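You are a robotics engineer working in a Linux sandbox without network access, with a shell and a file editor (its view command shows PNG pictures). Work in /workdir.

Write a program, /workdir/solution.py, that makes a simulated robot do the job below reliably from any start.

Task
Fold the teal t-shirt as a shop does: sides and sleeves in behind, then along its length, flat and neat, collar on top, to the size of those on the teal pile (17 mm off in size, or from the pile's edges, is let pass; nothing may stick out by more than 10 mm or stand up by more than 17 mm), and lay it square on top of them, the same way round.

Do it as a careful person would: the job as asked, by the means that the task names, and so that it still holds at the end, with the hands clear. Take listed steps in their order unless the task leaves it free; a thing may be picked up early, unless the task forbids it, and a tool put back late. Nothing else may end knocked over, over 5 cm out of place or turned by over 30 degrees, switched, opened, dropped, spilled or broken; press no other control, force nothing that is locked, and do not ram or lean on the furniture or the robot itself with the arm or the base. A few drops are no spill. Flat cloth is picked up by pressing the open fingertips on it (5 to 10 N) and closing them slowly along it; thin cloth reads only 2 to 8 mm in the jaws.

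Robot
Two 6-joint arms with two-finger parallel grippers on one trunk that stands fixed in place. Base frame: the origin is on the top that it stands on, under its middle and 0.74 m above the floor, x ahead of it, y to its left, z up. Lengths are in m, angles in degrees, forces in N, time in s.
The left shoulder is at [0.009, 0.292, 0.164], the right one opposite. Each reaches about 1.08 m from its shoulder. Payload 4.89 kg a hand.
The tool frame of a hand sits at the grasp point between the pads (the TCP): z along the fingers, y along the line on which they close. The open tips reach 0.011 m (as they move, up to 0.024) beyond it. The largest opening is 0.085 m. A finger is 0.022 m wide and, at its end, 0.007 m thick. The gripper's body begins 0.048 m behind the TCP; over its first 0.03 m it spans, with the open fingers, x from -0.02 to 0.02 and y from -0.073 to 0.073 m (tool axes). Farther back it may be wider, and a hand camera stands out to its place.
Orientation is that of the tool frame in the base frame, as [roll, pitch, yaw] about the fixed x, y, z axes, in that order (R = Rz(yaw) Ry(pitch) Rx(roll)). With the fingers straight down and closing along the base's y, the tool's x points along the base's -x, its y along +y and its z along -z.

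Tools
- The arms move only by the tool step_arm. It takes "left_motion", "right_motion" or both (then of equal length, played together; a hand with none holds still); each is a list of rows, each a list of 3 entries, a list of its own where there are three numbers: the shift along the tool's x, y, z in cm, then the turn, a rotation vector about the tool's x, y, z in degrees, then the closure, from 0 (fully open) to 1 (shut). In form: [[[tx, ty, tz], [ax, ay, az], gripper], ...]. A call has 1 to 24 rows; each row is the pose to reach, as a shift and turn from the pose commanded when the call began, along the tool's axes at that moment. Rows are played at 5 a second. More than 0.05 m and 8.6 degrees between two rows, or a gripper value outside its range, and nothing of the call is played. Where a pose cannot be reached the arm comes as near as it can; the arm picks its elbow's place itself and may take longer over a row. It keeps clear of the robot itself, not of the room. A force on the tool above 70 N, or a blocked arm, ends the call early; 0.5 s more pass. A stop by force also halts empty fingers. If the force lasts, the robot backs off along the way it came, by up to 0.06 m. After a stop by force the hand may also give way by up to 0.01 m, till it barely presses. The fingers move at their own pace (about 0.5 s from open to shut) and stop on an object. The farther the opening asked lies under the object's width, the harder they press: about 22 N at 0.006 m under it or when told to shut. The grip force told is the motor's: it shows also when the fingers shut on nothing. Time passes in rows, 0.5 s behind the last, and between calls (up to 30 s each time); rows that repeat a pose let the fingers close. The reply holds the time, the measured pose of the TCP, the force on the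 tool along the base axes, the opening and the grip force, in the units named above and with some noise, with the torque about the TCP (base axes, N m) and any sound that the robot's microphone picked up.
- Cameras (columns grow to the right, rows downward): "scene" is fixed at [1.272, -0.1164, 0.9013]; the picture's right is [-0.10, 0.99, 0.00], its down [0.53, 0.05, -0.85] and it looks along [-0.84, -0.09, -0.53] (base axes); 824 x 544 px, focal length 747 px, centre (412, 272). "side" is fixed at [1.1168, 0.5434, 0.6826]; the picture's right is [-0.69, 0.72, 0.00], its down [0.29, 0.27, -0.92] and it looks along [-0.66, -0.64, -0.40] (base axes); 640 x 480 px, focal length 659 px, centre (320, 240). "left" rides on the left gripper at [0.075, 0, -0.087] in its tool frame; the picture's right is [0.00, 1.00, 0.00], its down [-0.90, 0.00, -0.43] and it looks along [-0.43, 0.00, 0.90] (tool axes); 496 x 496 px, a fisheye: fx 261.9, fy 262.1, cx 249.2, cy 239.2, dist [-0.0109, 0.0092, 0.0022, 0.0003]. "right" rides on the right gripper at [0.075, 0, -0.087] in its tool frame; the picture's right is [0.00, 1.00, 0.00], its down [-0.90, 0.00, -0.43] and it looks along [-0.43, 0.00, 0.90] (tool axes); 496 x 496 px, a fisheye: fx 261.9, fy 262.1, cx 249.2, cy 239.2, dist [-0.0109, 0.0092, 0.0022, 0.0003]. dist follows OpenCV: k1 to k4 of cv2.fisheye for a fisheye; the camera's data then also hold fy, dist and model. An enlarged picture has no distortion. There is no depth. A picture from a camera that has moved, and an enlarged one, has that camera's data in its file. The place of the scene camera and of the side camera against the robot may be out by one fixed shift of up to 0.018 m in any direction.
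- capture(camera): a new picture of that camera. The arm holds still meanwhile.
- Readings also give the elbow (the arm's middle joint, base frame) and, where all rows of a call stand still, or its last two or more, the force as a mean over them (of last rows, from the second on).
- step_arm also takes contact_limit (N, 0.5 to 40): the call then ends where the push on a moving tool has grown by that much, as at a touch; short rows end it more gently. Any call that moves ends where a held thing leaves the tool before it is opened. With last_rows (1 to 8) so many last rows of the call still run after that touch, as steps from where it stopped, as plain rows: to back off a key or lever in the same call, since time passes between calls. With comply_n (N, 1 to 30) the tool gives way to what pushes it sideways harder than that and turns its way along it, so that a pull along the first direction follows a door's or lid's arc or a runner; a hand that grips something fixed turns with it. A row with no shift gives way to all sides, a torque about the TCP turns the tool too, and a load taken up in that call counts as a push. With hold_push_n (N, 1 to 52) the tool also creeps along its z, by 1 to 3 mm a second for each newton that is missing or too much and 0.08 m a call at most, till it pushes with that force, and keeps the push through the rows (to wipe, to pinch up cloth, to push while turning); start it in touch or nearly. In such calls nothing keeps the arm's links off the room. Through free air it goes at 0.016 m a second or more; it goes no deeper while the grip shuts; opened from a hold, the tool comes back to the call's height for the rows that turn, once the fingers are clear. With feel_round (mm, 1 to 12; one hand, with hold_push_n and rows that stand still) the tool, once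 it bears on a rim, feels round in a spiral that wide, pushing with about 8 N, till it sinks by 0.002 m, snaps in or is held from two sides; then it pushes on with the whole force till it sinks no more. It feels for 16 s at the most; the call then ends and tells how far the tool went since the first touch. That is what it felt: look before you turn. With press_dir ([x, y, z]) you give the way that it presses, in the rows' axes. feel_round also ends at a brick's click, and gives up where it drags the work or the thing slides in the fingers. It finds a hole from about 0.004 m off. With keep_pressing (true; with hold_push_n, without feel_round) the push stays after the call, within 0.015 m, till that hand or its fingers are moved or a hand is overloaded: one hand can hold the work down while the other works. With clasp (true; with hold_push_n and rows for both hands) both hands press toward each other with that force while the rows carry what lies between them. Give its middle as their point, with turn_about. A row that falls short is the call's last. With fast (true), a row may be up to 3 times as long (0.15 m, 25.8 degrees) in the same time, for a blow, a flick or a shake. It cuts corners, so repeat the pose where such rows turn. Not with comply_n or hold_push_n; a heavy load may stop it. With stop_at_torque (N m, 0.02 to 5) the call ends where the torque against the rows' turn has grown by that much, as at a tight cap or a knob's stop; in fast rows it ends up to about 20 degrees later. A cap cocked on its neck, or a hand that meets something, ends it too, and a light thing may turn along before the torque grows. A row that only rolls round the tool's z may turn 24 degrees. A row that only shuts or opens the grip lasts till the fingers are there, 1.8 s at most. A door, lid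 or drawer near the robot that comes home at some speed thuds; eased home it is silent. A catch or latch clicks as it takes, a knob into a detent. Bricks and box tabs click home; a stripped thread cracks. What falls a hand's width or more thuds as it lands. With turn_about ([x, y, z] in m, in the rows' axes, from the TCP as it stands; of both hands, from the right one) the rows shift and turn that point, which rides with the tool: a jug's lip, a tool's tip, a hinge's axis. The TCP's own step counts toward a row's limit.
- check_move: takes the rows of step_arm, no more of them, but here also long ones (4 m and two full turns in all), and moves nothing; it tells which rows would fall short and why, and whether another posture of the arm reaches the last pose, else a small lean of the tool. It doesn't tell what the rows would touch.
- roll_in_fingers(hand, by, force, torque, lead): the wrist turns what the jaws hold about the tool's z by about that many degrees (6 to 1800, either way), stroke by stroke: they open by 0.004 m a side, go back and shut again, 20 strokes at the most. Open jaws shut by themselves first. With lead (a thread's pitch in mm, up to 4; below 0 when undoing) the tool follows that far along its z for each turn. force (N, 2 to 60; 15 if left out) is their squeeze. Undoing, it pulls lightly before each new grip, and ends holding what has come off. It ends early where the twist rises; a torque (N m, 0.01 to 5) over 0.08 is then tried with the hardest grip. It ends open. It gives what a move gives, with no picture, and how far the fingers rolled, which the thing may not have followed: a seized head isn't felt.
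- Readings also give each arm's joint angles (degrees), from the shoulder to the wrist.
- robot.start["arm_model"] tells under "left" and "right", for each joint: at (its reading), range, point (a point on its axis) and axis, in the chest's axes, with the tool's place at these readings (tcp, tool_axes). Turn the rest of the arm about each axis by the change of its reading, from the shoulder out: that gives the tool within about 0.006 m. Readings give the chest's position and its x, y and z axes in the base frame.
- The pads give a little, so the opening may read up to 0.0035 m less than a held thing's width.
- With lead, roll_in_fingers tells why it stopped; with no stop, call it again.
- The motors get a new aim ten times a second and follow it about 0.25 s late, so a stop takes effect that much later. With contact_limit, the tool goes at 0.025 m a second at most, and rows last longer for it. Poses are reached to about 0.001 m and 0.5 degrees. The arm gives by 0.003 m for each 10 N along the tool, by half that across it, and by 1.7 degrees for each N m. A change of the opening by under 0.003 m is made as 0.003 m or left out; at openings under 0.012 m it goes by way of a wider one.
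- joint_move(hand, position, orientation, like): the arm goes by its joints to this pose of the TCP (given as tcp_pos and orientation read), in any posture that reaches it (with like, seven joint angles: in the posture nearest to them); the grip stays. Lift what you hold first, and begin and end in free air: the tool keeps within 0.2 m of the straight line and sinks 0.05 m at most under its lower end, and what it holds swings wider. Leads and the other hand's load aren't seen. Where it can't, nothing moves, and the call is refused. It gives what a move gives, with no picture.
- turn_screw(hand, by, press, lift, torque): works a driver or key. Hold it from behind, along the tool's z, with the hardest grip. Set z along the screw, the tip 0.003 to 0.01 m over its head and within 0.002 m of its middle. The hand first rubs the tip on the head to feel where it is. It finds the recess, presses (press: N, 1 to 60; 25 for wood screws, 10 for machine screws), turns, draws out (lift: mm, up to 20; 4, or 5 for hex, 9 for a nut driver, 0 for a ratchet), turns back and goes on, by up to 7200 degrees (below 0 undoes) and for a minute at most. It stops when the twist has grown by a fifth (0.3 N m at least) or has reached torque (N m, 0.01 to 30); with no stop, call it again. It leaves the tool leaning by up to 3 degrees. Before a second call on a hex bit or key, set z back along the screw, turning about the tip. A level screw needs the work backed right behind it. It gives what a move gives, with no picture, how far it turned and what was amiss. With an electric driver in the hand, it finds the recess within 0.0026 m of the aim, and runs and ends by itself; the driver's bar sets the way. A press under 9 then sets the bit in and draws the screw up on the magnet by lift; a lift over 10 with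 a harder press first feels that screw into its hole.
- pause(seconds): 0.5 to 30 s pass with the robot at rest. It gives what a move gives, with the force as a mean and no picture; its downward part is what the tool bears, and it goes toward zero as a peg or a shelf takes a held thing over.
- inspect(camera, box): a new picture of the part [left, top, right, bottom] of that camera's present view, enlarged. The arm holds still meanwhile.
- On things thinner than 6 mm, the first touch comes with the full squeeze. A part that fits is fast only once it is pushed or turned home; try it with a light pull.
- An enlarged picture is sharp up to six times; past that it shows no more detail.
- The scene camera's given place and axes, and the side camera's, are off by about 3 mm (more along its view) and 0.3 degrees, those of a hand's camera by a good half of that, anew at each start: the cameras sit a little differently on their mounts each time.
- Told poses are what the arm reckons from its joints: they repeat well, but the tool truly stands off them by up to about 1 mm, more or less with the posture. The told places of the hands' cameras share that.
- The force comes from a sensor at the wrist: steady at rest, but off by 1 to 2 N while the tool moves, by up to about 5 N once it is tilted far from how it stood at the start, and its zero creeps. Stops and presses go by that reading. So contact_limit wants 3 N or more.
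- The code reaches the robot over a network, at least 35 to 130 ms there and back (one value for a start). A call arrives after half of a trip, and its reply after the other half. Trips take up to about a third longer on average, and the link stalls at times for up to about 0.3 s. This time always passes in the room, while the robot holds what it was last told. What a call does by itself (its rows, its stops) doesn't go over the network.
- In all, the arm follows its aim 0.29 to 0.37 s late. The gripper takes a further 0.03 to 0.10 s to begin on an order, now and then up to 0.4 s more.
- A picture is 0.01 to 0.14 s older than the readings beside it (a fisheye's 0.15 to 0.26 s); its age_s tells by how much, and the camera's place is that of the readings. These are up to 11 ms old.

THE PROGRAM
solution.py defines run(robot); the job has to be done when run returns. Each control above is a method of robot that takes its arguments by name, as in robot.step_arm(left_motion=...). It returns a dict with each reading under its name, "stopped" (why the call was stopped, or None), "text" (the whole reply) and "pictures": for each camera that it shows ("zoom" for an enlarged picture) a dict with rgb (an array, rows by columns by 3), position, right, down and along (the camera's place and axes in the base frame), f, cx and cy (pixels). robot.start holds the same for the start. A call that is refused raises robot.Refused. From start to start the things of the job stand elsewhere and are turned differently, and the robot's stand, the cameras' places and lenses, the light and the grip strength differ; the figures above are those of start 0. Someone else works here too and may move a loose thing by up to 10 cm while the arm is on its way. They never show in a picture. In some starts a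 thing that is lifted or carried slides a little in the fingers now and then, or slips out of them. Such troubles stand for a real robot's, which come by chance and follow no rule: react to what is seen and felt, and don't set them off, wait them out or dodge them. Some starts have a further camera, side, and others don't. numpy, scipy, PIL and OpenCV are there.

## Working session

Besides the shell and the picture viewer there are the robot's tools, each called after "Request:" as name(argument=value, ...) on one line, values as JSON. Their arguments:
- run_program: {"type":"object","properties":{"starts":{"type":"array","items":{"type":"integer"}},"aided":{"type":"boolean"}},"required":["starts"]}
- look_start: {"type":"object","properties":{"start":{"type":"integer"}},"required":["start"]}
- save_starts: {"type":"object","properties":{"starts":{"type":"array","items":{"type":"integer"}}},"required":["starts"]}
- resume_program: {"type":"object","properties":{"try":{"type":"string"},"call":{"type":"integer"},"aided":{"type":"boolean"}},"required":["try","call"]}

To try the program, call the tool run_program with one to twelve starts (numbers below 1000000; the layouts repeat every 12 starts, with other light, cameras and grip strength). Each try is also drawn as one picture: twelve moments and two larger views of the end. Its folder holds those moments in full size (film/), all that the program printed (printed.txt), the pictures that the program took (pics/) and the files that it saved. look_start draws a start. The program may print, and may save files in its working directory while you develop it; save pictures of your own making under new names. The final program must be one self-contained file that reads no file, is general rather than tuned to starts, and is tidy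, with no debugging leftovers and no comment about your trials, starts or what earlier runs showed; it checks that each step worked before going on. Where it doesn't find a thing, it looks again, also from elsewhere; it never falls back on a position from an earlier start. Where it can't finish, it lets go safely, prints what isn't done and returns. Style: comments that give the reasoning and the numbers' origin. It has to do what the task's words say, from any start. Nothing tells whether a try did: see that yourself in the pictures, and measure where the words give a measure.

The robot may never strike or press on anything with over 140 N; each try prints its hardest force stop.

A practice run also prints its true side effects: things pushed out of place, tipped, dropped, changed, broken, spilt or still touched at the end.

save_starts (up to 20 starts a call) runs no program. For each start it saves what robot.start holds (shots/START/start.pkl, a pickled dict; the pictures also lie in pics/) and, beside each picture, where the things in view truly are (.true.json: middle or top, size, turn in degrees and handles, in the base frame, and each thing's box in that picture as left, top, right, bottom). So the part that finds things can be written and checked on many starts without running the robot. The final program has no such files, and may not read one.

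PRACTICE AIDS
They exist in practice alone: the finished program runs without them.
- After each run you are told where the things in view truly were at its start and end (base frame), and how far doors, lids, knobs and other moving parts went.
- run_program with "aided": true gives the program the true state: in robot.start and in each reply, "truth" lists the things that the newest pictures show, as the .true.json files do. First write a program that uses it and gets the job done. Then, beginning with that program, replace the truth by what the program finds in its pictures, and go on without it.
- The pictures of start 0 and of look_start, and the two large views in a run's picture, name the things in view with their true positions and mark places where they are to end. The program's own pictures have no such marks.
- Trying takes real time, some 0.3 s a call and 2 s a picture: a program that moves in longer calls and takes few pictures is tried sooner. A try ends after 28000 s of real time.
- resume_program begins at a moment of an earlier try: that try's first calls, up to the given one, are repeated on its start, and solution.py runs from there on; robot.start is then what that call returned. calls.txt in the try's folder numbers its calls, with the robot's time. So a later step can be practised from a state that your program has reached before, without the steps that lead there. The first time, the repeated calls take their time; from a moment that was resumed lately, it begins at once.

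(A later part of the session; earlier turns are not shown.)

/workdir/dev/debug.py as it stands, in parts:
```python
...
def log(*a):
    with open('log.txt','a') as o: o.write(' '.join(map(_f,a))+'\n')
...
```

```bash
cd /workdir && grep -E "^(length|strip|beyond|reach|packet|FINAL|TROUBLE|lie|diagonal|taut|side|EDGES (strip|foot|placed))" runs/051_start231/log.txt | cut -c1-250; python3 - <<'E'
import glob,re,numpy as np
R=[]
for f in sorted(glob.glob('runs/04[23]*/log.txt')+glob.glob('runs/051*/log.txt')):
    b=r=L=None
    for l in open(f):
        w=l.replace('(',' ').replace(')',' ').split()
        if not w: continue
        if w[0]=='length': L=float(w[1])
        if w[0]=='beyond': b=float(w[1])
        if w[0]=='reach': r=float(w[1]); sk=abs(complex(w[2]).real)
        if w[0]=='packet' and r:
            R.append((L,b,r,sk,float(w[4]),float(w[6]))); print(f[5:17],R[-1]); r=None
R=np.array(R); print(np.round(np.corrcoef(R.T),2),R.mean(0),R.std(0))
E
```

```text
lie 0.152 100.0 False False ((0.000 0.000) (0.000 0.000) (0.621 0.000)) 0.217
taut 0.473 2.100
diagonal None (0.638 0.684 0.970 0.955) True
taut 0.500 2.700
diagonal left (0.900 0.504 0.698 0.515) False
taut 0.494 3.000
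lie 0.931 1.846 True False ((0.649 0.924) (0.999 0.999) (0.000 0.000)) 0.997
taut 0.520 3.100
diagonal right (0.481 0.770 0.495 0.758) False
taut 0.500 3.800
lie 0.847 2.568 True False ((0.851 0.855) (0.997 0.988) (0.984 0.985)) 1.080
length 0.436 0.517+0.018j
side 0.851 0.997
side 0.855 0.986
strip 0.442 0.183
EDGES strip 0.360+0.045j 90.0 sides -90/88 -91/90 -91/92 -91/92 -90/91 -87/90 -86/88 -87/88 -87/86 -86/83 ends -15/411 -11/426 -5/418 -5/430 -8/410
EDGES strip 0.361+0.045j 90.1 sides -90/88 -91/90 -90/91 -91/91 -90/91 -88/90 -87/88 -87/87 -88/85 -86/84 ends -14/409 -11/426 -5/417 -4/429 -9/409
EDGES foot 0.367-0.183j 90.1 sides -91/88 -88/87 -87/88 -86/87 -81/82 ends 196/391 195/412 191/401 189/412 187/391
beyond 0.240 0.988 -0.239+0.008j -3.400
reach 0.196 (0.003+0.070j -0.003-0.070j)
EDGES placed 0.368-0.011j -88.0 sides -89/96 -91/95 -95/93 -95/90 -88/89 ends 3/214 2/229 2/225 5/238 7/223
FINAL top 0.075 corners (0.110+0.087j -0.105+0.097j -0.110-0.087j 0.102-0.080j) own (0.065+0.031j 0.054-0.024j -0.006-0.002j 0.020-0.053j) pile moved 0.003-0.002j
packet 0.024-0.001j -3.277 over ((0.015 0.003) (-0.004 0.005)) larger (0.011 0.008) bulge 0.008
TROUBLE a part of the shirt sticks out 354.7
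lie 0.155 137.5 False True ((0.000 0.000) (0.000 0.000) (0.660 0.525)) 0.211
taut 0.487 2.800
diagonal None (0.738 0.552 0.983 0.892) False
taut 0.520 2.200
diagonal left (0.805 0.484 0.759 0.491) True
taut 0.509 2.300
diagonal left (0.867 0.490 0.711 0.490) False
taut 0.500 2.200
lie 0.892 0.979 True False ((0.902 0.927) (1.000 0.998) (0.000 0.000)) 0.994
taut 0.520 2.700
diagonal right (0.490 0.748 0.502 0.768) False
taut 0.500 2.100
lie 0.913 3.012 True False ((0.866 0.904) (0.999 0.993) (0.000 0.000)) 1.025
taut 0.520 2.600
diagonal left (0.810 0.477 0.774 0.491) False
taut 0.520 4.200
lie 0.854 4.063 True False ((0.902 0.874) (0.999 0.991) (0.974 0.967)) 1.072
length 0.436 0.524+0.027j
side 0.902 0.999
side 0.867 0.994
strip 0.438 0.186
EDGES strip 0.357+0.042j 89.8 sides -89/87 -91/90 -91/92 -91/93 -91/92 -92/92 -89/89 -88/89 -87/86 -84/80 ends -9/407 -4/429 -3/417 -8/423 -12/414
EDGES strip 0.358+0.040j 89.9 sides -89/87 -91/90 -91/91 -90/93 -91/93 -92/92 -89/89 -88/88 -88/86 -84/80 ends -8/408 -4/429 -4/417 -8/423 -12/414
EDGES foot 0.373-0.189j 91.9 sides -88/97 -87/92 -88/90 -87/84 -81/82 ends 193/392 194/412 196/400 198/411 199/398
beyond 0.233 0.972 -0.234+0.000j 1.872
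reach 0.195 (-0.001+0.070j 0.001-0.070j)
TROUBLE stopped in row 4 (left hand): the held thing left the tool; the commanded pose is now the measured one 886.6
lie 0.150 -4.358 False True ((0.000 0.000) (0.000 0.000) (0.000 0.000)) 0.257
taut 0.446 2.400
diagonal None (0.336 0.000 0.590 0.000) True
TROUBLE no sleeve came to lie flat 991.1
lie 0.302 28.3 False True ((0.000 0.758) (0.573 0.000) (0.000 0.557)) 0.414
taut 0.476 2.200
diagonal None (0.488 0.801 0.488 0.760) False
taut 0.497 4.200
lie 0.776 4.743 True False ((0.850 0.828) (0.996 0.999) (0.985 0.972)) 1.107
length 0.436 0.517+0.024j
side 0.850 0.996
side 0.827 0.999
strip 0.442 0.181
EDGES strip 0.363+0.043j 90.7 sides -90/88 -90/90 -91/92 -90/91 -90/91 -89/90 -86/89 -86/88 -88/86 -85/84 ends -12/410 -8/428 -6/416 -7/430 -11/419
EDGES strip 0.362+0.043j 90.7 sides -90/89 -91/91 -91/91 -91/92 -90/90 -89/90 -86/89 -87/88 -88/86 -85/84 ends -12/411 -8/428 -7/416 -8/431 -11/419
EDGES foot 0.363-0.179j 90.6 sides -91/89 -89/88 -88/87 -86/86 -85/86 ends 189/394 189/412 188/398 189/412 188/399
beyond 0.240 0.995 -0.242-0.007j -0.359
reach 0.202 (0.001+0.070j -0.001-0.070j)
TROUBLE stopped in row 4 (left hand): the held thing left the tool; the commanded pose is now the measured one 1231.0
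lie 0.155 44.3 False True ((0.000 0.000) (0.000 0.000) (0.501 0.651)) 0.239
taut 0.477 2.700
diagonal None (0.492 0.683 0.486 0.997) True
taut 0.433 3.300
diagonal right (0.498 0.667 0.724 0.911) False
taut 0.477 3.200
diagonal None (0.000 0.166 0.000 0.619) False
TROUBLE no sleeve came to lie flat 1391.7
lie 0.360 28.5 False False ((0.000 0.704) (0.000 0.000) (0.465 0.000)) 0.536
taut 0.483 3.600
diagonal None (0.677 0.446 0.996 0.501) True
taut 0.374 2.400
diagonal left (0.739 0.539 0.986 0.666) False
taut 0.500 2.500
diagonal left (0.702 0.000 0.000 0.000) False
taut 0.382 2.700
lie 0.470 -20.0 False False ((0.789 0.000) (0.996 0.996) (0.000 0.890)) 0.794
taut 0.505 2.800
diagonal None (0.867 0.478 0.670 0.466) True
taut 0.504 3.500
diagonal left (0.863 0.481 0.757 0.493) False
taut 0.520 3.900
lie 0.876 -3.523 True False ((0.952 0.876) (0.999 0.997) (0.963 0.965)) 1.068
length 0.436 0.532-0.022j
side 0.952 0.999
side 0.876 0.997
strip 0.443 0.183
EDGES strip 0.362+0.045j 90.3 sides -86/88 -91/91 -92/92 -94/91 -93/91 -93/90 -88/88 -87/87 -85/87 -84/86 ends -14/413 -7/425 -7/413 -9/428 -15/413
EDGES strip 0.362+0.044j 90.4 sides -86/88 -90/91 -91/92 -93/91 -93/91 -92/89 -88/88 -87/88 -85/87 -84/85 ends -14/412 -8/425 -8/413 -9/427 -16/413
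EDGES foot 0.364-0.179j 88.8 sides -96/85 -90/86 -88/87 -85/86 -84/83 ends 192/398 191/413 189/399 188/412 187/397
beyond 0.241 0.990 -0.241+0.004j -1.633
reach 0.202 (0.001+0.070j -0.001-0.070j)
EDGES placed 0.368-0.010j -91.0 sides -83/102 -83/99 -84/96 -84/95 -84/88 ends 1/215 1/232 1/224 2/241 5/226
FINAL top 0.076 corners (-0.106+0.101j -0.111-0.082j 0.114-0.074j 0.120+0.080j) own (0.060+0.029j 0.062-0.024j 0.045-0.011j 0.012-0.043j) pile moved 0.004-0.002j
packet 0.028+0.003j -2.787 over ((0.018 0.008) (-0.004 -0.006)) larger (0.014 0.002) bulge 0.009
TROUBLE a part of the shirt sticks out 1894.8
042_start202 (0.429, 0.234, 0.188, 0.006, -0.009, 0.004)
042_start203 (0.433, 0.241, 0.196, 0.005, 0.0, 0.001)
042_start204 (0.428, 0.236, 0.195, 0.001, 0.008, -0.006)
042_start204 (0.438, 0.242, 0.198, 0.004, 0.011, -0.006)
042_start206 (0.429, 0.24, 0.2, 0.0, 0.017, -0.005)
042_start206 (0.435, 0.237, 0.196, 0.005, 0.002, 0.002)
042_start207 (0.427, 0.236, 0.193, 0.005, 0.009, -0.003)
042_start207 (0.429, 0.239, 0.195, 0.004, 0.011, -0.003)
042_start208 (0.43, 0.24, 0.2, 0.005, 0.007, -0.0)
042_start208 (0.419, 0.242, 0.2, 0.011, 0.002, 0.001)
042_start209 (0.432, 0.239, 0.198, 0.005, 0.008, -0.0)
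042_start210 (0.427, 0.24, 0.196, 0.007, 0.003, 0.002)
042_start210 (0.434, 0.237, 0.197, 0.004, 0.011, -0.004)
042_start211 (0.433, 0.237, 0.196, 0.006, 0.015, -0.004)
042_start212 (0.429, 0.231, 0.189, 0.001, 0.015, -0.005)
042_start213 (0.429, 0.242, 0.197, 0.008, 0.013, -0.001)
042_start213 (0.431, 0.236, 0.195, 0.011, 0.004, 0.002)
043_start205 (0.43, 0.236, 0.194, 0.007, 0.003, -0.004)
043_start214 (0.427, 0.237, 0.195, 0.002, 0.006, -0.001)
043_start215 (0.422, 0.237, 0.193, 0.0, -0.005, 0.003)
043_start216 (0.436, 0.233, 0.191, 0.004, -0.01, 0.006)
043_start217 (0.425, 0.243, 0.184, 0.007, -0.007, 0.003)
043_start218 (0.429, 0.241, 0.194, 0.004, 0.008, -0.004)
043_start219 (0.431, 0.23, 0.19, 0.002, 0.0, -0.004)
043_start220 (0.429, 0.242, 0.196, 0.01, 0.014, -0.003)
043_start220 (0.424, 0.234, 0.196, 0.0, -0.002, 0.001)
043_start221 (0.433, 0.238, 0.197, 0.001, -0.0, -0.0)
043_start222 (0.423, 0.229, 0.186, 0.005, -0.001, 0.0)
043_start223 (0.426, 0.237, 0.192, 0.007, 0.003, -0.004)
043_start224 (0.432, 0.24, 0.2, 0.0, 0.005, -0.002)
051_start228 (0.428, 0.24, 0.195, 0.006, 0.009, 0.001)
051_start229 (0.431, 0.229, 0.189, 0.002, 0.001, -0.002)
051_start230 (0.424, 0.232, 0.192, 0.003, 0.006, -0.003)
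051_start230 (0.425, 0.233, 0.19, 0.009, -0.007, 0.003)
051_start231 (0.436, 0.24, 0.196, 0.003, 0.015, -0.004)
051_start231 (0.436, 0.241, 0.202, 0.001, 0.018, -0.004)
051_start232 (0.43, 0.239, 0.194, 0.007, 0.007, -0.002)
051_start233 (0.432, 0.237, 0.199, 0.002, 0.008, -0.006)
051_start234 (0.424, 0.234, 0.192, 0.001, -0.003, 0.0)
051_start235 (0.431, 0.236, 0.194, 0.002, 0.005, 0.002)
051_start236 (0.423, 0.238, 0.191, 0.006, -0.007, 0.007)
051_start237 (0.423, 0.235, 0.195, 0.002, 0.003, -0.001)
051_start238 (0.43, 0.237, 0.197, 0.006, 0.002, -0.004)
051_start239 (0.435, 0.238, 0.198, 0.002, -0.006, 0.003)
[[ 1.    0.18  0.37 -0.17  0.32 -0.26]
 [ 0.18  1.    0.58  0.28  0.35 -0.05]
 [ 0.37  0.58  1.   -0.11  0.53 -0.31]
 [-0.17  0.28 -0.11  1.   -0.08  0.24]
 [ 0.32  0.35  0.53 -0.08  1.   -0.76]
 [-0.26 -0.05 -0.31  0.24 -0.76  1.  ]] [ 0.42925     0.23715909  0.19456818  0.00429545  0.00436364 -0.001     ] [0.00427533 0.00356079 0.00384588 0.00294325 0.00720508 0.00325437]
```

```bash
cd /workdir && python3 - <<'E'
import glob,cv2,numpy as np,os
fs=sorted(glob.glob('runs/051_start231/v*.jpg'),key=lambda f:int(os.path.basename(f)[1:-4]))
ims=[]
for f in fs:
    im=cv2.imread(f); im=cv2.resize(im,(176,150),interpolation=cv2.INTER_AREA); cv2.putText(im,os.path.basename(f)[1:-4],(3,14),0,0.5,(0,0,255),1); ims.append(im)
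ims+=[0*ims[0]]*(-len(ims)%9)
cv2.imwrite('tmp/a.png',np.vstack([np.hstack(ims[i:i+9]) for i in range(0,len(ims),9)]))
E
```

```text
(no output)
```

View /workdir/tmp/a.png

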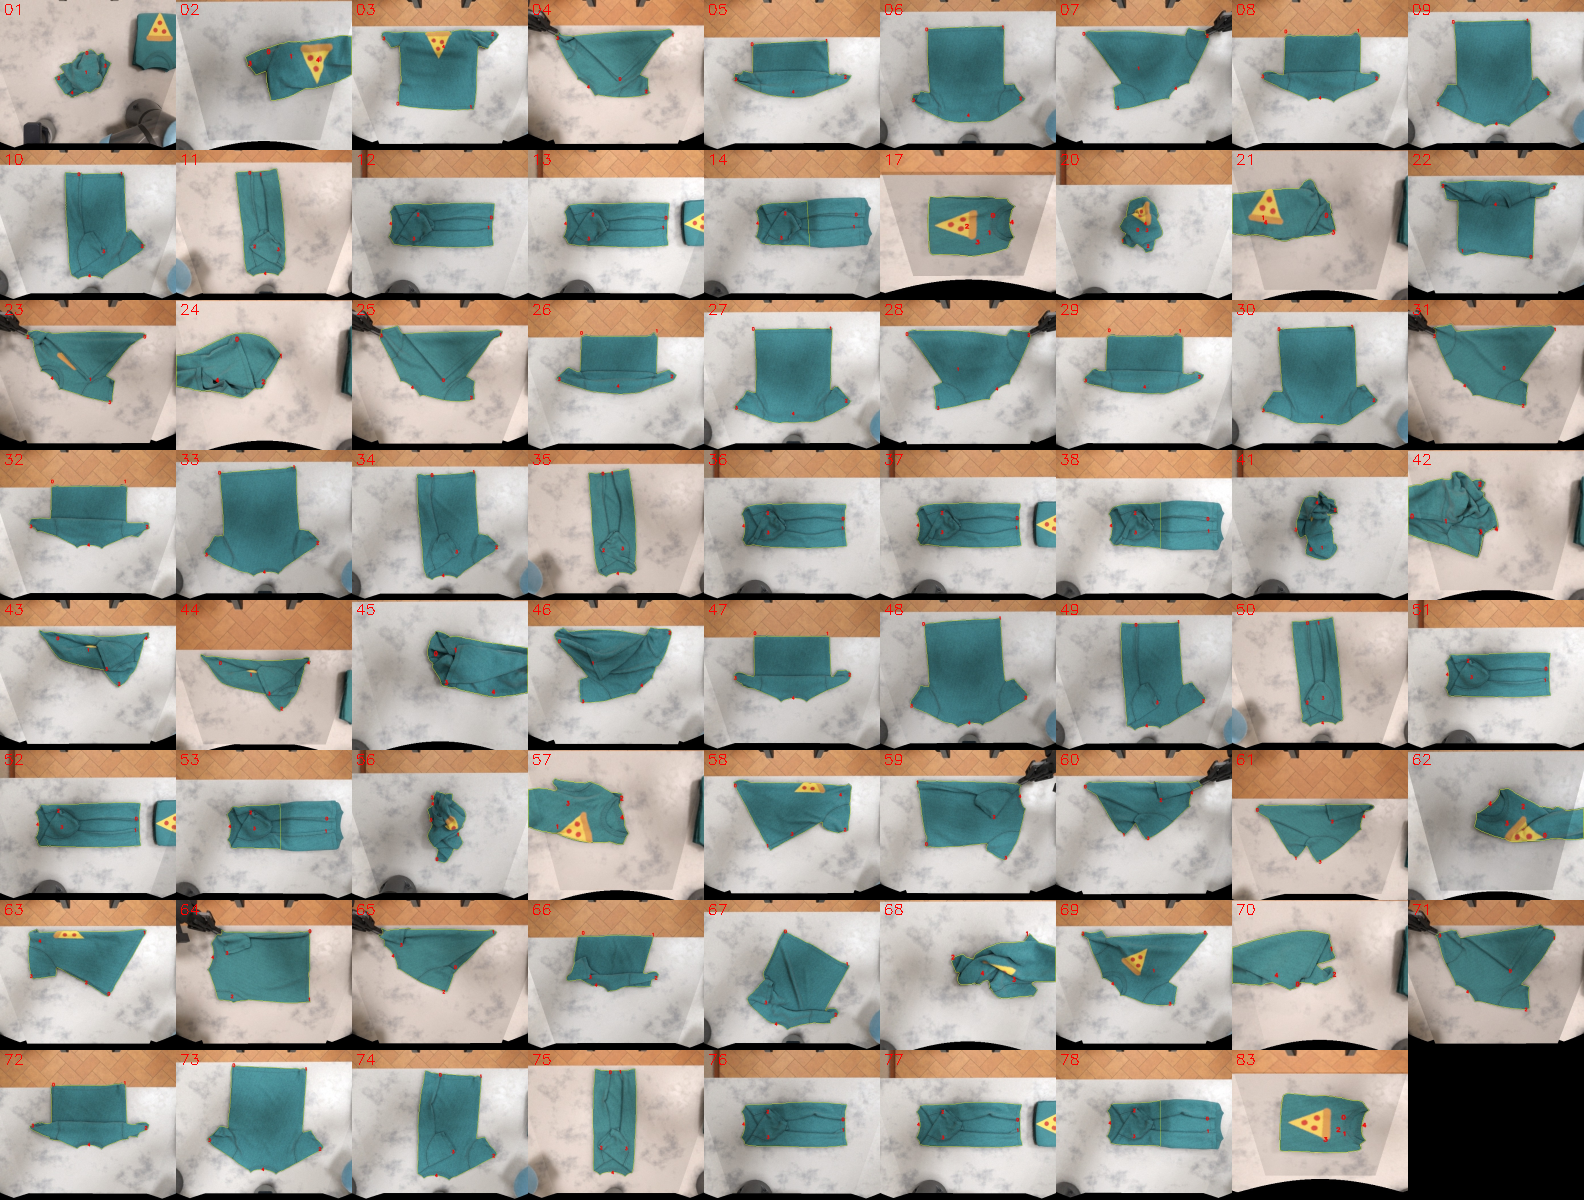

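```bash
cd /workdir; ls; wc -l src/*.py; cat src/job.py
```

```text
dev
old
pics
runs
shots
solution.py
src
start0
tmp
  446 src/arm.py
  777 src/job.py
  239 src/see.py
 1462 total
# ---------------------------------------------------------------- the job

PILE_TOP = 0.042     # two shirts of 0.021 m
WIDTH = 0.179        # of the strip; the last fold and the patting add about 0.01 m
SHOULDERS = 0.115    # the spread shirt's shoulders lie at this x, as near the mast as the hands can work
TOLERANCE = 0.017    # in size, from the pile's edges and in height
STICK_OUT = 0.01     # the most that any part may
HIGHEST = PILE_TOP + 0.021 + TOLERANCE
STATION = 0.36       # the last fold is made along this x: 0.05 m inside the nearest front edge, clear of the bases
ASIDE = -0.005j      # in the pile's frame; the strip is laid that far off, as the last fold swells to one side
STRIP = symmetric(np.array([0.5j * WIDTH, 0.387 + 0.5j * WIDTH, 0.403 + 0.057j, NECK, 0.404 + 0.03j, 0.40 + 0.005j]))


def own(hand, corner):
    """That corner of the pattern on this hand's side, with the collar towards the robot."""
    return corner if hand == 'right' else np.conj(corner)


def bite(place, inward, depth=0.022, like=0.0):
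    """A grip on an edge: one finger `depth` in on the cloth, the other 0.008 m off it on the top.

    Deeper bites gather a bunch that stays in the cloth.
    """
    return place + depth * inward, inward, depth + 0.008, like


def sliding_tracks(hand, motions, height, opening):
    """The ways (poses, rods) in which a hand can take both fingertips through (place, angle), best first."""
    found = []
    for tilt, yaw in product((0, -12, 12, -24, 24, -34, 34, -44, 44), (-20, -45, 0, -70, 20, 45, -110)):
        yaw, dip = SIDE[hand] * yaw - motions[-1][1] / 2, 0.011 * abs(np.sin(np.radians(tilt)))
        track = np.array([pose(place, height + dip, yaw + angle, tilt * heading(yaw + angle), opening)
                          for place, angle in motions])
        rods, broken = arm_rods(hand, np.r_[track, track + pose(0j, 0.07)])
        if broken.max() < 1e-6:
            found.append((track, rods))
    return found


def whole_top(picture, z):
    """A coarse view of all of the top that the arms can reach."""
    return View([picture], z, 0.35 + 0j, 0.35 + 0.9j, 0.002)


def parked(hand, work=0j):
    """Out of the way of the other hand, which works at that place."""
    return pose(0.42 + 1j * SIDE[hand] * max(0.5, SIDE[hand] * work.imag + 0.35), 0.3, opening=0.04)


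class Job:
    """The steps of the job, and what is known about the shirt and the pile between them."""

    def __init__(self, robot):
        self.arms = Arms(robot)
        self.pile = None            # its middle and the direction of its collar
        self.front = 0.56           # the top's front edge, or as much of a deeper top as is used
        self.shirt_at = None        # where to look for the shirt first
        self.home = None            # where the pile belongs
        self.away = False           # whether it has been slid away from there
        self.print_on_pile = None   # once the shirt lies there folded: its print in the pile's frame
        self.last_held = []         # where the corners lie that were last held
        self.chance = np.random.default_rng(0)      # so that a grip that failed is not tried over and over

    # ------------------------------------------------------------ looking

    def look(self, centre, half, z=0.003, holder=None, height=0.38):
        """A view of the top around `centre` from straight above; the other arm goes out of the way."""
        arms = self.arms
        if holder:
            hand = OTHER[holder]
        else:       # near the middle the hand that is farther in looks, so that the arms do not cross
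            hand = min(HANDS, key=lambda h: arms.place(h).real - 1.5 * SIDE[h] * centre.imag)
        # The camera sits 0.075 m on the robot's side of the fingers.
        above = pose(np.clip(centre.real, 0.2, 0.42) + 0.08 + 1j * centre.imag, height, opening=0.04)
        rise = {h: arms.moved(h, up=max(0, 0.14 - arms.height(h))) for h in HANDS}
        ways = {hand: [rise[hand], above]}
        if not holder and abs(arms.place(OTHER[hand]) - parked(OTHER[hand])[:2] @ [1, 1j]) > 0.02:
            middle = (rise[OTHER[hand]] + parked(OTHER[hand])) / 2
            ways = {hand: [rise[hand], rise[hand] + pose(0j, 0.05), above],
                    OTHER[hand]: [rise[OTHER[hand]], middle, parked(OTHER[hand])]}
        arms.move(ways)
        wide = arms.picture(hand)
        u, v, _ = project(wide, centre + np.array([half, -half, np.conj(half), -np.conj(half)]), z)
        last = wide['rgb'].shape[0] - 1
        box = [int(np.clip(edge, 0, last)) for edge in (u.min(), v.min(), u.max(), v.max())]
        self.pictures = [wide, arms.picture(hand, box)]
        return View(self.pictures, z, centre, half + 0.06 + 0.1j)

    def survey(self):
        """Look over the whole top from both hands; returns their wide pictures."""
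        arms = self.arms
        arms.move({hand: [arms.moved(hand, up=max(0, 0.2 - arms.height(hand))),
                          pose(0.4 + 0.34j * SIDE[hand], 0.38, opening=0.04)] for hand in HANDS})
        return [arms.picture(hand) for hand in HANDS]

    def pile_box(self, margin=0.0):
        """The pile's four corners, that much farther out."""
        middle, turn = self.pile
        return middle + turn * (PILE_BOX + margin * (np.sign(PILE_BOX.real) + 1j * np.sign(PILE_BOX.imag)))

    def pile_search(self):
        """Look where the pile should be, then around: someone may have moved it by 0.1 m, or a slide
        may have ended on the way home. Yields the place each time there are new pictures of it.
        """
        middle = self.pile[0]
        on_the_way = np.linspace(middle, self.home[0], 4)[1:] if self.away else []
        for place in (middle, middle + 0.08, middle - 0.1j, middle + 0.1j, *on_the_way):
            self.look(place, 0.16 + 0.16j, PILE_TOP, height=0.3)
            yield place

    def find_pile(self):
        """Take the bare pile's place from a close look; returns whether it was seen."""
        return any(self.update_pile(self.pictures, place) for place in self.pile_search())

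    def look_at_pile(self):
        """Measure the pile closely, by the print of whichever shirt is on top."""
        if self.print_on_pile:
            self.check_packet(TOLERANCE - 0.001)
        elif not self.find_pile():
            raise Trouble('the pile is not to be seen')
        log_pile(self)  #D

    def update_pile(self, pictures, near):
        """Take the pile's place from these pictures; returns whether they show it."""
        seen = find_piles(View(pictures, PILE_TOP - 0.003, near, 0.24 + 0.24j))
        seen = [pile for pile in seen if abs(pile[0] - near) < 0.14]
        if seen:
            self.pile = min(seen, key=lambda pile: abs(pile[0] - near))
        return bool(seen)

    def get_bearings(self):
        """Find the pile, the top's front edge and the shirt."""
        pictures = self.survey()
        for place in (None, 0.3 + 0j, 0.3 + 0.62j, 0.3 - 0.62j):
            if place is not None:
                self.look(place, 0.25 + 0.25j)
                pictures.append(self.pictures[0])
            piles = [pile for picture in pictures for pile in find_piles(whole_top(picture, PILE_TOP - 0.003))]
            if piles:
                break
        else:
            raise Trouble('no pile was found')
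        self.pile = piles[0]
        self.front = min(0.56, *(whole_top(picture, 0.0).front for picture in pictures))
        if not self.locate_shirt(pictures):
            raise Trouble('the shirt is not to be seen')
        log('bearings', self.pile, self.front, self.shirt_at, self.work_y())  #D

    def shirt_outlines(self, view):
        """The outlines of cloth in the view, without the pile (its lower shirt stands out a little)."""
        pile = view.inside(view.covered_by(self.pile_box(0.015), PILE_TOP))
        return view.outlines(view.cloth & ~pile, 0.008)

    def locate_shirt(self, pictures):
        """Note where these pictures show the most cloth beside the pile; returns whether they show any."""
        lines = [line for picture in pictures for line in self.shirt_outlines(whole_top(picture, 0.0))]
        if lines:
            self.shirt_at = max(lines, key=area).mean()
        return bool(lines)

    def look_at_shirt(self, z=0.003, half=0.25 + 0.27j, holder=None, height=0.38):
        """The view and the outline of the shirt, which is searched for if it has gone."""
        for again in (False, True, True):
            if again and not self.locate_shirt(self.survey()):
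                break
            view = self.look(self.shirt_at, half, z, holder, height)
            if not self.away:
                self.update_pile(self.pictures[:1], self.pile[0])
            lines = self.shirt_outlines(view)
            if lines:
                line = min(lines, key=lambda line: abs(line.mean() - self.shirt_at))
                log_view(self, view, line)  #D
                if holder or abs(line.mean() - self.shirt_at) < 0.15:
                    return view, Outline(line)
            elif holder:
                break
        raise Trouble('the shirt is not where it should be')

    def work_y(self):
        """The y nearest the middle at which the spread shirt clears the pile by a finger's room."""
        hem = SHOULDERS + 0.41
        hands = np.linspace(0.4, hem, 6) + 0.255j          # where they let go of the sleeves
        room = np.r_[hem - SHIRT[::8], hands, np.conj(hands)]
        box = self.pile_box()
        return next((y for y in np.arange(0, 0.2, 0.01) * -np.sign(self.pile[0].imag)
                     if distance_to(box, room + 1j * y).min() > 0.045), -0.2 * np.sign(self.pile[0].imag))

    # ------------------------------------------------------------ spreading the shirt

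    def take_first(self, choices, hover=0.07):
        """Park one hand and pinch with the other, by the first (hand, grip) in reach; returns that hand."""
        arms = self.arms
        for hand, grip in choices:
            idle, aside = OTHER[hand], parked(OTHER[hand], grip[0])
            if arms.choose({hand: grip}, aside):
                arms.move({idle: [arms.moved(idle, up=max(0, 0.12 - arms.height(idle))), aside]})
                self.last_held = [grip[0]]
                arms.pinch({hand: grip}, hover=hover)
                return hand
        raise Trouble('no corner of the shirt can be reached')

    def take_loose_corner(self, outline):
        """Pinch a corner that sticks out of the heap, clear of the pile; returns the hand."""
        centre = outline.points.mean()
        corners = outline.corners() + [(place, way(centre - place), 180) for place in outline.points[::25]]
        corners = [corner for corner in corners if corner[0].real < self.front - 0.015
                   and distance_to(self.pile_box(), corner[0])[0] > 0.07 and abs(corner[0]) > 0.1]

        def cost(corner):
            """Best is a sharp corner far out, not close to an arm's base, and not one that has just led nowhere."""
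            place, _, angle = corner
            return (angle / 2000 - abs(place - centre) + max(0, 0.2 - abs(place.real + 1j * abs(place.imag) - BASE))
                    + any(abs(place - other) < 0.12 for other in self.last_held) + self.chance.uniform(0, 0.01))
        return self.take_first([(hand, bite(place, inward)) for place, inward, _ in sorted(corners, key=cost)
                                for hand in ('right', 'left') if SIDE[hand] * place.imag > -0.14], hover=0.13)

    def lay_tail(self, holder):
        """Hang the shirt from one hand and lay its tail down in a line towards that hand's side."""
        arms, hand, side = self.arms, OTHER[holder], SIDE[holder]
        tail = 0.36 + 1j * (self.work_y() - 0.16 * side)
        # No two corners are more than 0.5 m apart, so at 0.56 m the shirt hangs free. Going down
        # as fast as along lays it out without dragging.
        hung = pose(tail, 0.56)
        arms.move({holder: [arms.moved(holder, up=max(0, 0.3 - arms.height(holder))), hung, hung, hung],
                   hand: [parked(hand), pose(tail + 0.06 - 0.36j * side, 0.3, opening=0.04)]})
        arms.move({holder: [pose(tail + 0.02j * side, 0.5), pose(tail + 0.1j * side, 0.44),
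                            pose(tail + 0.38j * side, 0.18, lean=-20j * side)]}, step=[0.03, 0.04, 0.047])
        self.shirt_at = tail - 0.03 + 0.05j * side

    def take_far_end(self, holder):
        """With the other hand, pinch what hangs lowest from this one: a sleeve's tip or a hem corner."""
        arms, hand = self.arms, OTHER[holder]
        self.lay_tail(holder)
        _, outline = self.look_at_shirt(half=0.17 + 0.2j, holder=holder, height=0.3)
        line = outline.points
        i = np.argmax(np.abs(line - arms.place(holder)))
        inward = way(way(line[(i + 14) % len(line)] - line[i]) + way(line[i - 14] - line[i])
                     + 0.3 * way(line.mean() - line[i]))
        arms.pinch({hand: bite(line[i], inward)})

    def pair(self, x, z, span, lean=0.0):
        """Poses for both hands side by side over the work place."""
        return {hand: pose(x + 1j * (self.y + SIDE[hand] * span / 2), z, lean=complex(lean)) for hand in HANDS}

    def follow(self, *pairs, **options):
        """Move both hands through such pairs; a repeated one lets the cloth stop swinging."""
        self.arms.move({hand: [pair[hand] for pair in pairs] for hand in HANDS}, **options)

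    def hang_taut(self):
        """Lift the shirt with both hands and spread them till it is just taut; returns their span."""
        arms, self.y = self.arms, self.work_y()
        span = min(0.44, norm(arms.pose['left'][:3] - arms.pose['right'][:3]))
        self.follow({hand: arms.moved(hand, up=0.05) for hand in HANDS}, *[self.pair(0.36, 0.4, span)] * 4)

        def pull():
            return (arms.force('right') - arms.force('left'))[1]
        slack = pull()
        while span < 0.55:
            span += 0.02
            self.follow(*[self.pair(0.36, 0.4, span)] * 3)
            log('span', span, pull() - slack)  #D
            if pull() - slack > 2:      # the two readings part by about 4 N for 0.015 m of stretch
                log('taut', span, pull() - slack)  #D
                return span - (pull() - slack) / 270 - 0.004
        raise Trouble('a hand has lost the shirt')

    def take_far_corners(self, outline):
        """Get hold of two corners that are as far apart as the shirt allows; returns their span."""
        hand = self.take_loose_corner(outline)
        for _ in range(3):
            self.take_far_end(hand)
            span = self.hang_taut()
            if span > 0.43:
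                return span
            self.arms.move({hand: [self.arms.moved(hand, by * 1j * SIDE[hand], opening=0.04) for by in (0, 0.1)]})
            hand = OTHER[hand]
        raise Trouble('the shirt is tangled')
< truncated lines 292-538 >
... points `outward`, with each hand `aside` from the middle line.

        Without `aside` the fingers end flush with the side folds: farther in, the outer one would run
        into a fold's open end and stay caught there. Returns how far the grips lie from the pile's
        fold end, and each one's place about that. An end that lies askew has to be carried so, or
        the strip swings to one side.
        """
        local, spots, sides = (outline.points - origin) / outward, {}, []
        for hand, across in self.across(outward).items():
            out = local.imag * (across / outward).imag
            off = aside or out[local.real > local.real.max() - 0.035].max() - 0.01
            edge = local.real[np.abs(out - off) < 0.004]
            if not len(edge) or off < 0.05:
                raise Trouble('the strip has come apart')
            like = -180.0 * SIDE[hand] * (across.real > 0)          # the cameras point away from each other
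            spots[hand] = (*bite(origin + edge.max() * outward + off * across, -outward, depth, like), rake)
            sides.append((off + 0.002) * np.sign((across / self.pile[1]).imag))     # a little wider, to keep it taut
        self.arms.pinch(spots, 0.004, least=0.0018)
        ahead = np.array([((self.arms.place(hand) - self.pile[0]) / self.pile[1]).real for hand in HANDS])
        return -ahead.mean() - PILE_HALF.real, ahead - ahead.mean() + 1j * np.array(sides)

    def over_pile(self, path, holds, **options):
        """Move both hands through (distance from the pile's fold end, height above the pile, lean back)."""
        middle, turn = self.pile
        self.arms.move({hand: [pose(middle + turn * (ahead + hold + ASIDE - PILE_HALF.real), PILE_TOP + up,
                                    self.arms.pose[hand][3], -lean * turn) for ahead, up, lean in path]
                        for hand, hold in zip(HANDS, holds)}, **options)

    def lay_hem_on_pile(self, origin, turn, outline):
        """Lay the strip's hem half on the pile; lifted first, it does not drag the pile along.

        The hem ends about 0.04 m short of the pile's far end: the collar half needs the rest of the
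        strip's 0.43 m to cover the pile's 0.229 m and the bend.
        """
        if abs((origin - self.pile[0]) / self.pile[1] + PILE_HALF.real + 0.05) > 0.04:
            raise Trouble('the shirt and the pile are out of line')
        _, holds = self.take_end(outline, origin, -turn, 0.023)
        inject('held')  #D
        self.over_pile([(-0.03, 0.04, 0), (0.02, 0.14, 0), (0.05, 0.175, 0)], holds, step=0.025)
        self.over_pile([(0.178, 0.008, 0)], holds, step=0.02)
        self.arms.let_go(dict.fromkeys(HANDS, self.pile[1]), 0.018, 0.018)

    def fold_collar_over(self):
        """Bring the collar half, which still lies on the top, over onto the hem half."""
        middle, turn = self.pile
        self.shirt_at = middle - 0.2 * turn
        _, outline = self.look_at_shirt()
        log_pile(self)  #D
        top, beyond = STRIP.real > 0.3, ((middle - outline.points) / turn).real.max()
        origin, along, off = outline.fit(STRIP[top], tangents(STRIP)[top], middle - turn * (beyond - NECK.real), -turn)
        log_edges('foot', outline, origin, along); log('beyond', beyond - PILE_HALF.real, agreement(off / 2), (origin + 0.3 * along - middle) / turn, degrees(-along / turn))  #D
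        # What is left beyond the pile has to reach its far end, with 0.01 m for the bend.
        if (abs(beyond - 3 * PILE_HALF.real - 0.01) > 0.025 or agreement(off / 2) < 0.7
                or abs(((origin + 0.3 * along - middle) / turn).imag) > 0.025):
            raise Trouble('the hem half does not lie right on the pile')
        inject('hem')  #D
        reach, holds = self.take_end(outline, origin, along, 0.029, 0.068, 6)      # on the shoulders
        log('reach', reach, holds)  #D
        self.over_pile([(-reach - 0.003, 0.0, -10), (0.055 - reach, 0.045, -10)], holds, step=0.025)
        holds = -np.conj(holds)
        # Over in one swing: a low way scrapes the sleeves back, and on a slow high one they fall open.
        swing = ((-0.26, 0.74, 0), (0.44, 0.82, 15), (0.97, 0.36, 30), (1.01, 0.18, 30), (1.01, 0.18, 30))
        self.over_pile([(ahead * reach, up * reach, lean) for ahead, up, lean in swing], holds, step=0.148, fast=True)
        self.over_pile([(reach + 0.004, 0.018, 30)], holds, step=0.02)
        self.arms.let_go(dict.fromkeys(HANDS, turn), 0.018, 0.018)

    def look_at_packet(self):
        """The print's place and turn, and the outline, of the folded shirt on the pile."""
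        for place in self.pile_search():
            prints = find_piles(View(self.pictures, PILE_TOP + 0.024, place, 0.24 + 0.24j), 0.6)
            view = View(self.pictures, PILE_TOP + 0.016, place, 0.24 + 0.24j)       # its edges bulge at half height
            if view.outlines(view.cloth, 0.01): log_view(self, view, view.outlines(view.cloth, 0.01)[0]); log_placed(self, view)  #D
            if prints:
                return (*prints[0], view.outlines(view.cloth, 0.01)[0])
        raise Trouble('the shirt does not lie face up on the pile')

    def check_packet(self, limit):
        """See that the shirt lies square on the pile; from then on its print tells where the pile is."""
        known, self.print_on_pile = self.print_on_pile, None
        place, along, line = self.look_at_packet()
        if known:
            self.pile = (place - along / known[1] * known[0], along / known[1])
        middle, turn = self.pile
        place, along, line = (place - middle) / turn, along / turn, (line - middle) / turn
        over = np.array([xy(line).max(0), -xy(line).min(0)]) - xy(PILE_HALF)
        edges = [(line / outward).real for outward in (1j, -1j, -1)]        # both sides and the fold
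        bulge = max(edge.max() - np.median(edge[edge > 0.07]) for edge in edges)
        log('packet', place, degrees(along), 'over', over, 'larger', over.sum(0), 'bulge', bulge); log_pile(self)  #D
        inject('recheck' if known else 'packet')  #D
        if max(bulge, over.max()) > STICK_OUT:
            raise Trouble('a part of the shirt sticks out')
        # This shirt's print lies 0.015 m nearer the collar than those of the pile.
        if (max(*np.abs(over).ravel(), *np.abs(over.sum(0))) > limit
                or abs(place - 0.015) > 0.022 or abs(degrees(along)) > 10):
            raise Trouble('the shirt does not lie square on the pile')
        self.print_on_pile = (place, along)

    def packet_height(self):
        """The top of the shirt on the pile, seen level from beyond its fold end at the height allowed."""
        middle, turn = self.pile
        hand = 'left' if turn.imag < 0 else 'right'
        # Leaning 45 degrees with the camera underneath, that is 0.025 m above the fingertips and 0.13 m behind them.
        level = pose(middle - 0.2 * turn, HIGHEST - 0.025, degrees(turn), 45 * turn, WIDEST)
        self.arms.move({OTHER[hand]: parked(OTHER[hand], middle)})
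        self.arms.move({hand: [self.arms.moved(hand, up=max(0, 0.15 - self.arms.height(hand))),
                               level + pose(0j, 0.1), level]}, exact=1)
        wide = self.arms.picture(hand)
        u, v, _ = project(wide, middle + 0.15j * turn * np.array([1, -1]), np.array([-0.04, 0.15]))
        pictures = [wide, self.arms.picture(hand, [int(edge) for edge in (u.min(), v.min(), u.max(), v.max())])]
        self.arms.move({hand: level + pose(0j, 0.1)})
        # The view is laid on the upright plane through the pile's middle, with the real part upwards.
        frame = np.array([UP, [*xy(1j * turn), 0], [*xy(-turn), 0]])
        view = View([{**picture, 'position': frame @ (picture['position'] - np.r_[xy(middle), 0]),
                      **{axis: frame @ picture[axis] for axis in ('right', 'down', 'along')}} for picture in pictures],
                    0.0, 0.03 + 0j, 0.1 + 0.15j, 0.0006)
        # Seen level, the print has nearly the hue of the wall that shows above it, but it is brighter.
        height, amid = view.grid.real, np.abs(view.grid.imag) < 0.07
        wall = np.percentile(view.rgb[amid & (np.abs(height - HIGHEST - 0.015) < 0.005)], 98, axis=0)
        bright = amid & (height < HIGHEST + 0.01) & (view.rgb > 1.08 * wall)[..., :2].any(-1)
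        lines = view.outlines(view.pale_teal | bright, 0.005)
        if not lines:
            raise Trouble('the pile is not to be seen')
        cv2.imwrite('h%02d.jpg' % _N[0], cv2.polylines(np.ascontiguousarray(view.rgb[:, :, ::-1]), [view.cells(lines[0])], True, (0, 255, 255), 1))  #D
        log('HEIGHT', lines[0].real.max(), [t['top_z'] for t in truth(self)])  #D
        return lines[0].real.max()

    def pat(self):
        """Pat the shirt flat with both open fingertips, down to 0.012 m above the pile: that takes about 3 N."""
        middle, turn = self.pile
        hand = 'left' if middle.imag > 0 else 'right'
        yaw = (degrees(turn) + 90 + 20 * SIDE[hand]) % 180 - 90 - 20 * SIDE[hand]
        taps = [pose(middle + turn * complex(x, y), PILE_TOP + up - drawn_back(WIDEST), yaw, opening=WIDEST)
                for x in (-0.085, -0.03, 0.025, 0.075) for y in (0.03, -0.03)
                for up in (0.055, 0.012, 0.012, 0.012, 0.055, 0.055)]       # repeated, as the arm cuts corners
        self.arms.move({OTHER[hand]: parked(OTHER[hand])})
        self.arms.move({hand: [taps[0] + pose(0j, 0.03)] + taps + [taps[-1] + pose(0j, 0.05)]})

    def fold_onto_pile(self, origin, turn):
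        """Fold the strip along its length onto the pile, which is slid up to its hem for that."""
        self.look_at_pile()
        origin, turn, _ = self.look_at_strip(*self.swing_strip(origin, turn, np.sign(self.pile[0].imag)))
        self.look_at_pile()
        if abs(origin.real - STATION) > 0.03 or abs(turn.real) > 0.12:      # else the pile would go too near the edge
            raise Trouble('the strip did not turn as it should')
        self.borrow_pile()
        self.slide_pile(origin - turn * (PILE_HALF.real + 0.05 - ASIDE), -turn)     # 0.05 m: room for a finger
        self.lay_hem_on_pile(*self.look_at_strip(origin, turn))
        self.fold_collar_over()
        for _ in range(2):
            self.pat()
            shots(self, (*xy(self.pile[0]), 0.05))  #D
            if self.packet_height() < HIGHEST - 0.002:      # what the cameras may be off by
                return self.check_packet(TOLERANCE - 0.003)
        raise Trouble('the shirt does not lie flat on the pile')

    def borrow_pile(self):
        """Note where the pile has to go back to: where it first stood, unless someone has moved it since."""
        if not self.away and (self.home is None or abs(self.pile[0] - self.home[0]) > 0.02):
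            self.home = self.pile
        self.away = True

    def return_pile(self):
        """Slide the pile back to where it stood."""
        if self.away:
            self.slide_pile(*self.home)
            self.away = False

    # ------------------------------------------------------------ when a step has gone wrong

    def put_down(self):
        """Empty both hands; a shirt that hangs from one is lowered beside the pile first."""
        arms = self.arms
        holder = next((hand for hand in HANDS if arms.holds(hand) and arms.height(hand) > 0.04), None)
        arms.move({hand: [arms.moved(hand, up=up, opening=0.04) for up in (0, max(0, 0.16 - arms.height(hand)))]
                   for hand in HANDS if hand != holder})
        if holder:
            place = 0.35 - 1j * np.sign(self.pile[0].imag) * max(0, 0.35 - abs(self.pile[0].imag))
            hung, end = pose(place - 0.08, 0.48), place + 0.09       # in a line: a tall heap is hard to pinch
            arms.move({OTHER[holder]: parked(OTHER[holder], place)})
            arms.move({holder: [arms.moved(holder, up=max(0, 0.35 - arms.height(holder))), hung, hung, hung,
                                pose(end, 0.05), pose(end, 0.05, opening=0.04), pose(end, 0.2, opening=0.04)]})
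            self.shirt_at = place

    def pinch_on_pile(self):
        """Take hold of whatever lies on the pile, near its middle."""
        middle, turn = self.pile
        hand = 'left' if middle.imag > 0 else 'right'
        spot = middle + turn * (0.02 + complex(*self.chance.uniform(-0.02, 0.02, 2)))
        self.arms.move({OTHER[hand]: parked(OTHER[hand])})
        self.arms.pinch({hand: (spot, turn, 0.05, 0.0, 0.0, 40, PILE_TOP)}, 0.012, 0.09)
        return hand

    def clear_pile(self):
        """Lift the shirt off the pile if it lies there, and put the pile back where it belongs.

        The pile is bare when a print shows there and the shirt is seen somewhere else.
        """
        for go in range(5):
            print_shows, beside = self.find_pile(), self.locate_shirt(self.survey())
            if print_shows and beside:
                return self.return_pile()
            self.borrow_pile()          # the fingers may drag it
            with suppress(Trouble):
                hand = self.take_loose_corner(self.look_at_shirt()[1]) if beside and go % 2 else self.pinch_on_pile()
                self.arms.move({hand: self.arms.moved(hand, up=0.05)})
            self.put_down()
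        raise Trouble('the shirt does not come off the pile')

    def attempt(self, after_trouble):
        """Do whatever is left of the job."""
        if after_trouble:
            self.put_down()
        if self.shirt_at is None:
            self.get_bearings()
        if not self.print_on_pile:
            if after_trouble:
                self.clear_pile()
            self.fold_onto_pile(*self.fold_sides(*self.spread(after_trouble)))
        elif after_trouble:
            self.look_at_pile()
        self.return_pile()

    def run(self):
        """Returns what went wrong last if the job is not done, else None."""
        problem = None
        for _ in range(20):
            try:
                self.attempt(problem is not None)
                shots(self, (*xy(self.pile[0]), 0.05))  #D
                return None
            except Trouble as trouble:
                problem = trouble
                log('TROUBLE', trouble, self.arms.reply['clock'])  #D
                if self.away: shots(self, (*xy(self.pile[0]), 0.05), 0.22)  #D
                if self.arms.reply['clock'] > V['until']: break  #D
                if self.arms.reply['clock'] > 2700:       # a whole attempt takes about 400 s
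                    break
        with suppress(Trouble):
            self.put_down()
            if self.away and not self.print_on_pile:
                self.clear_pile()
        return problem


def run(robot):
    debug_start(robot)  #D
    job = Job(robot)
    problem = job.run()
    log('END', problem, job.arms.reply['clock'])  #D
    if problem:
        if not job.print_on_pile:
            print(f'The shirt is not folded and laid on the pile: {problem}.')
        if job.away:
            print(f'The pile is not back in its place: {problem}.')
```

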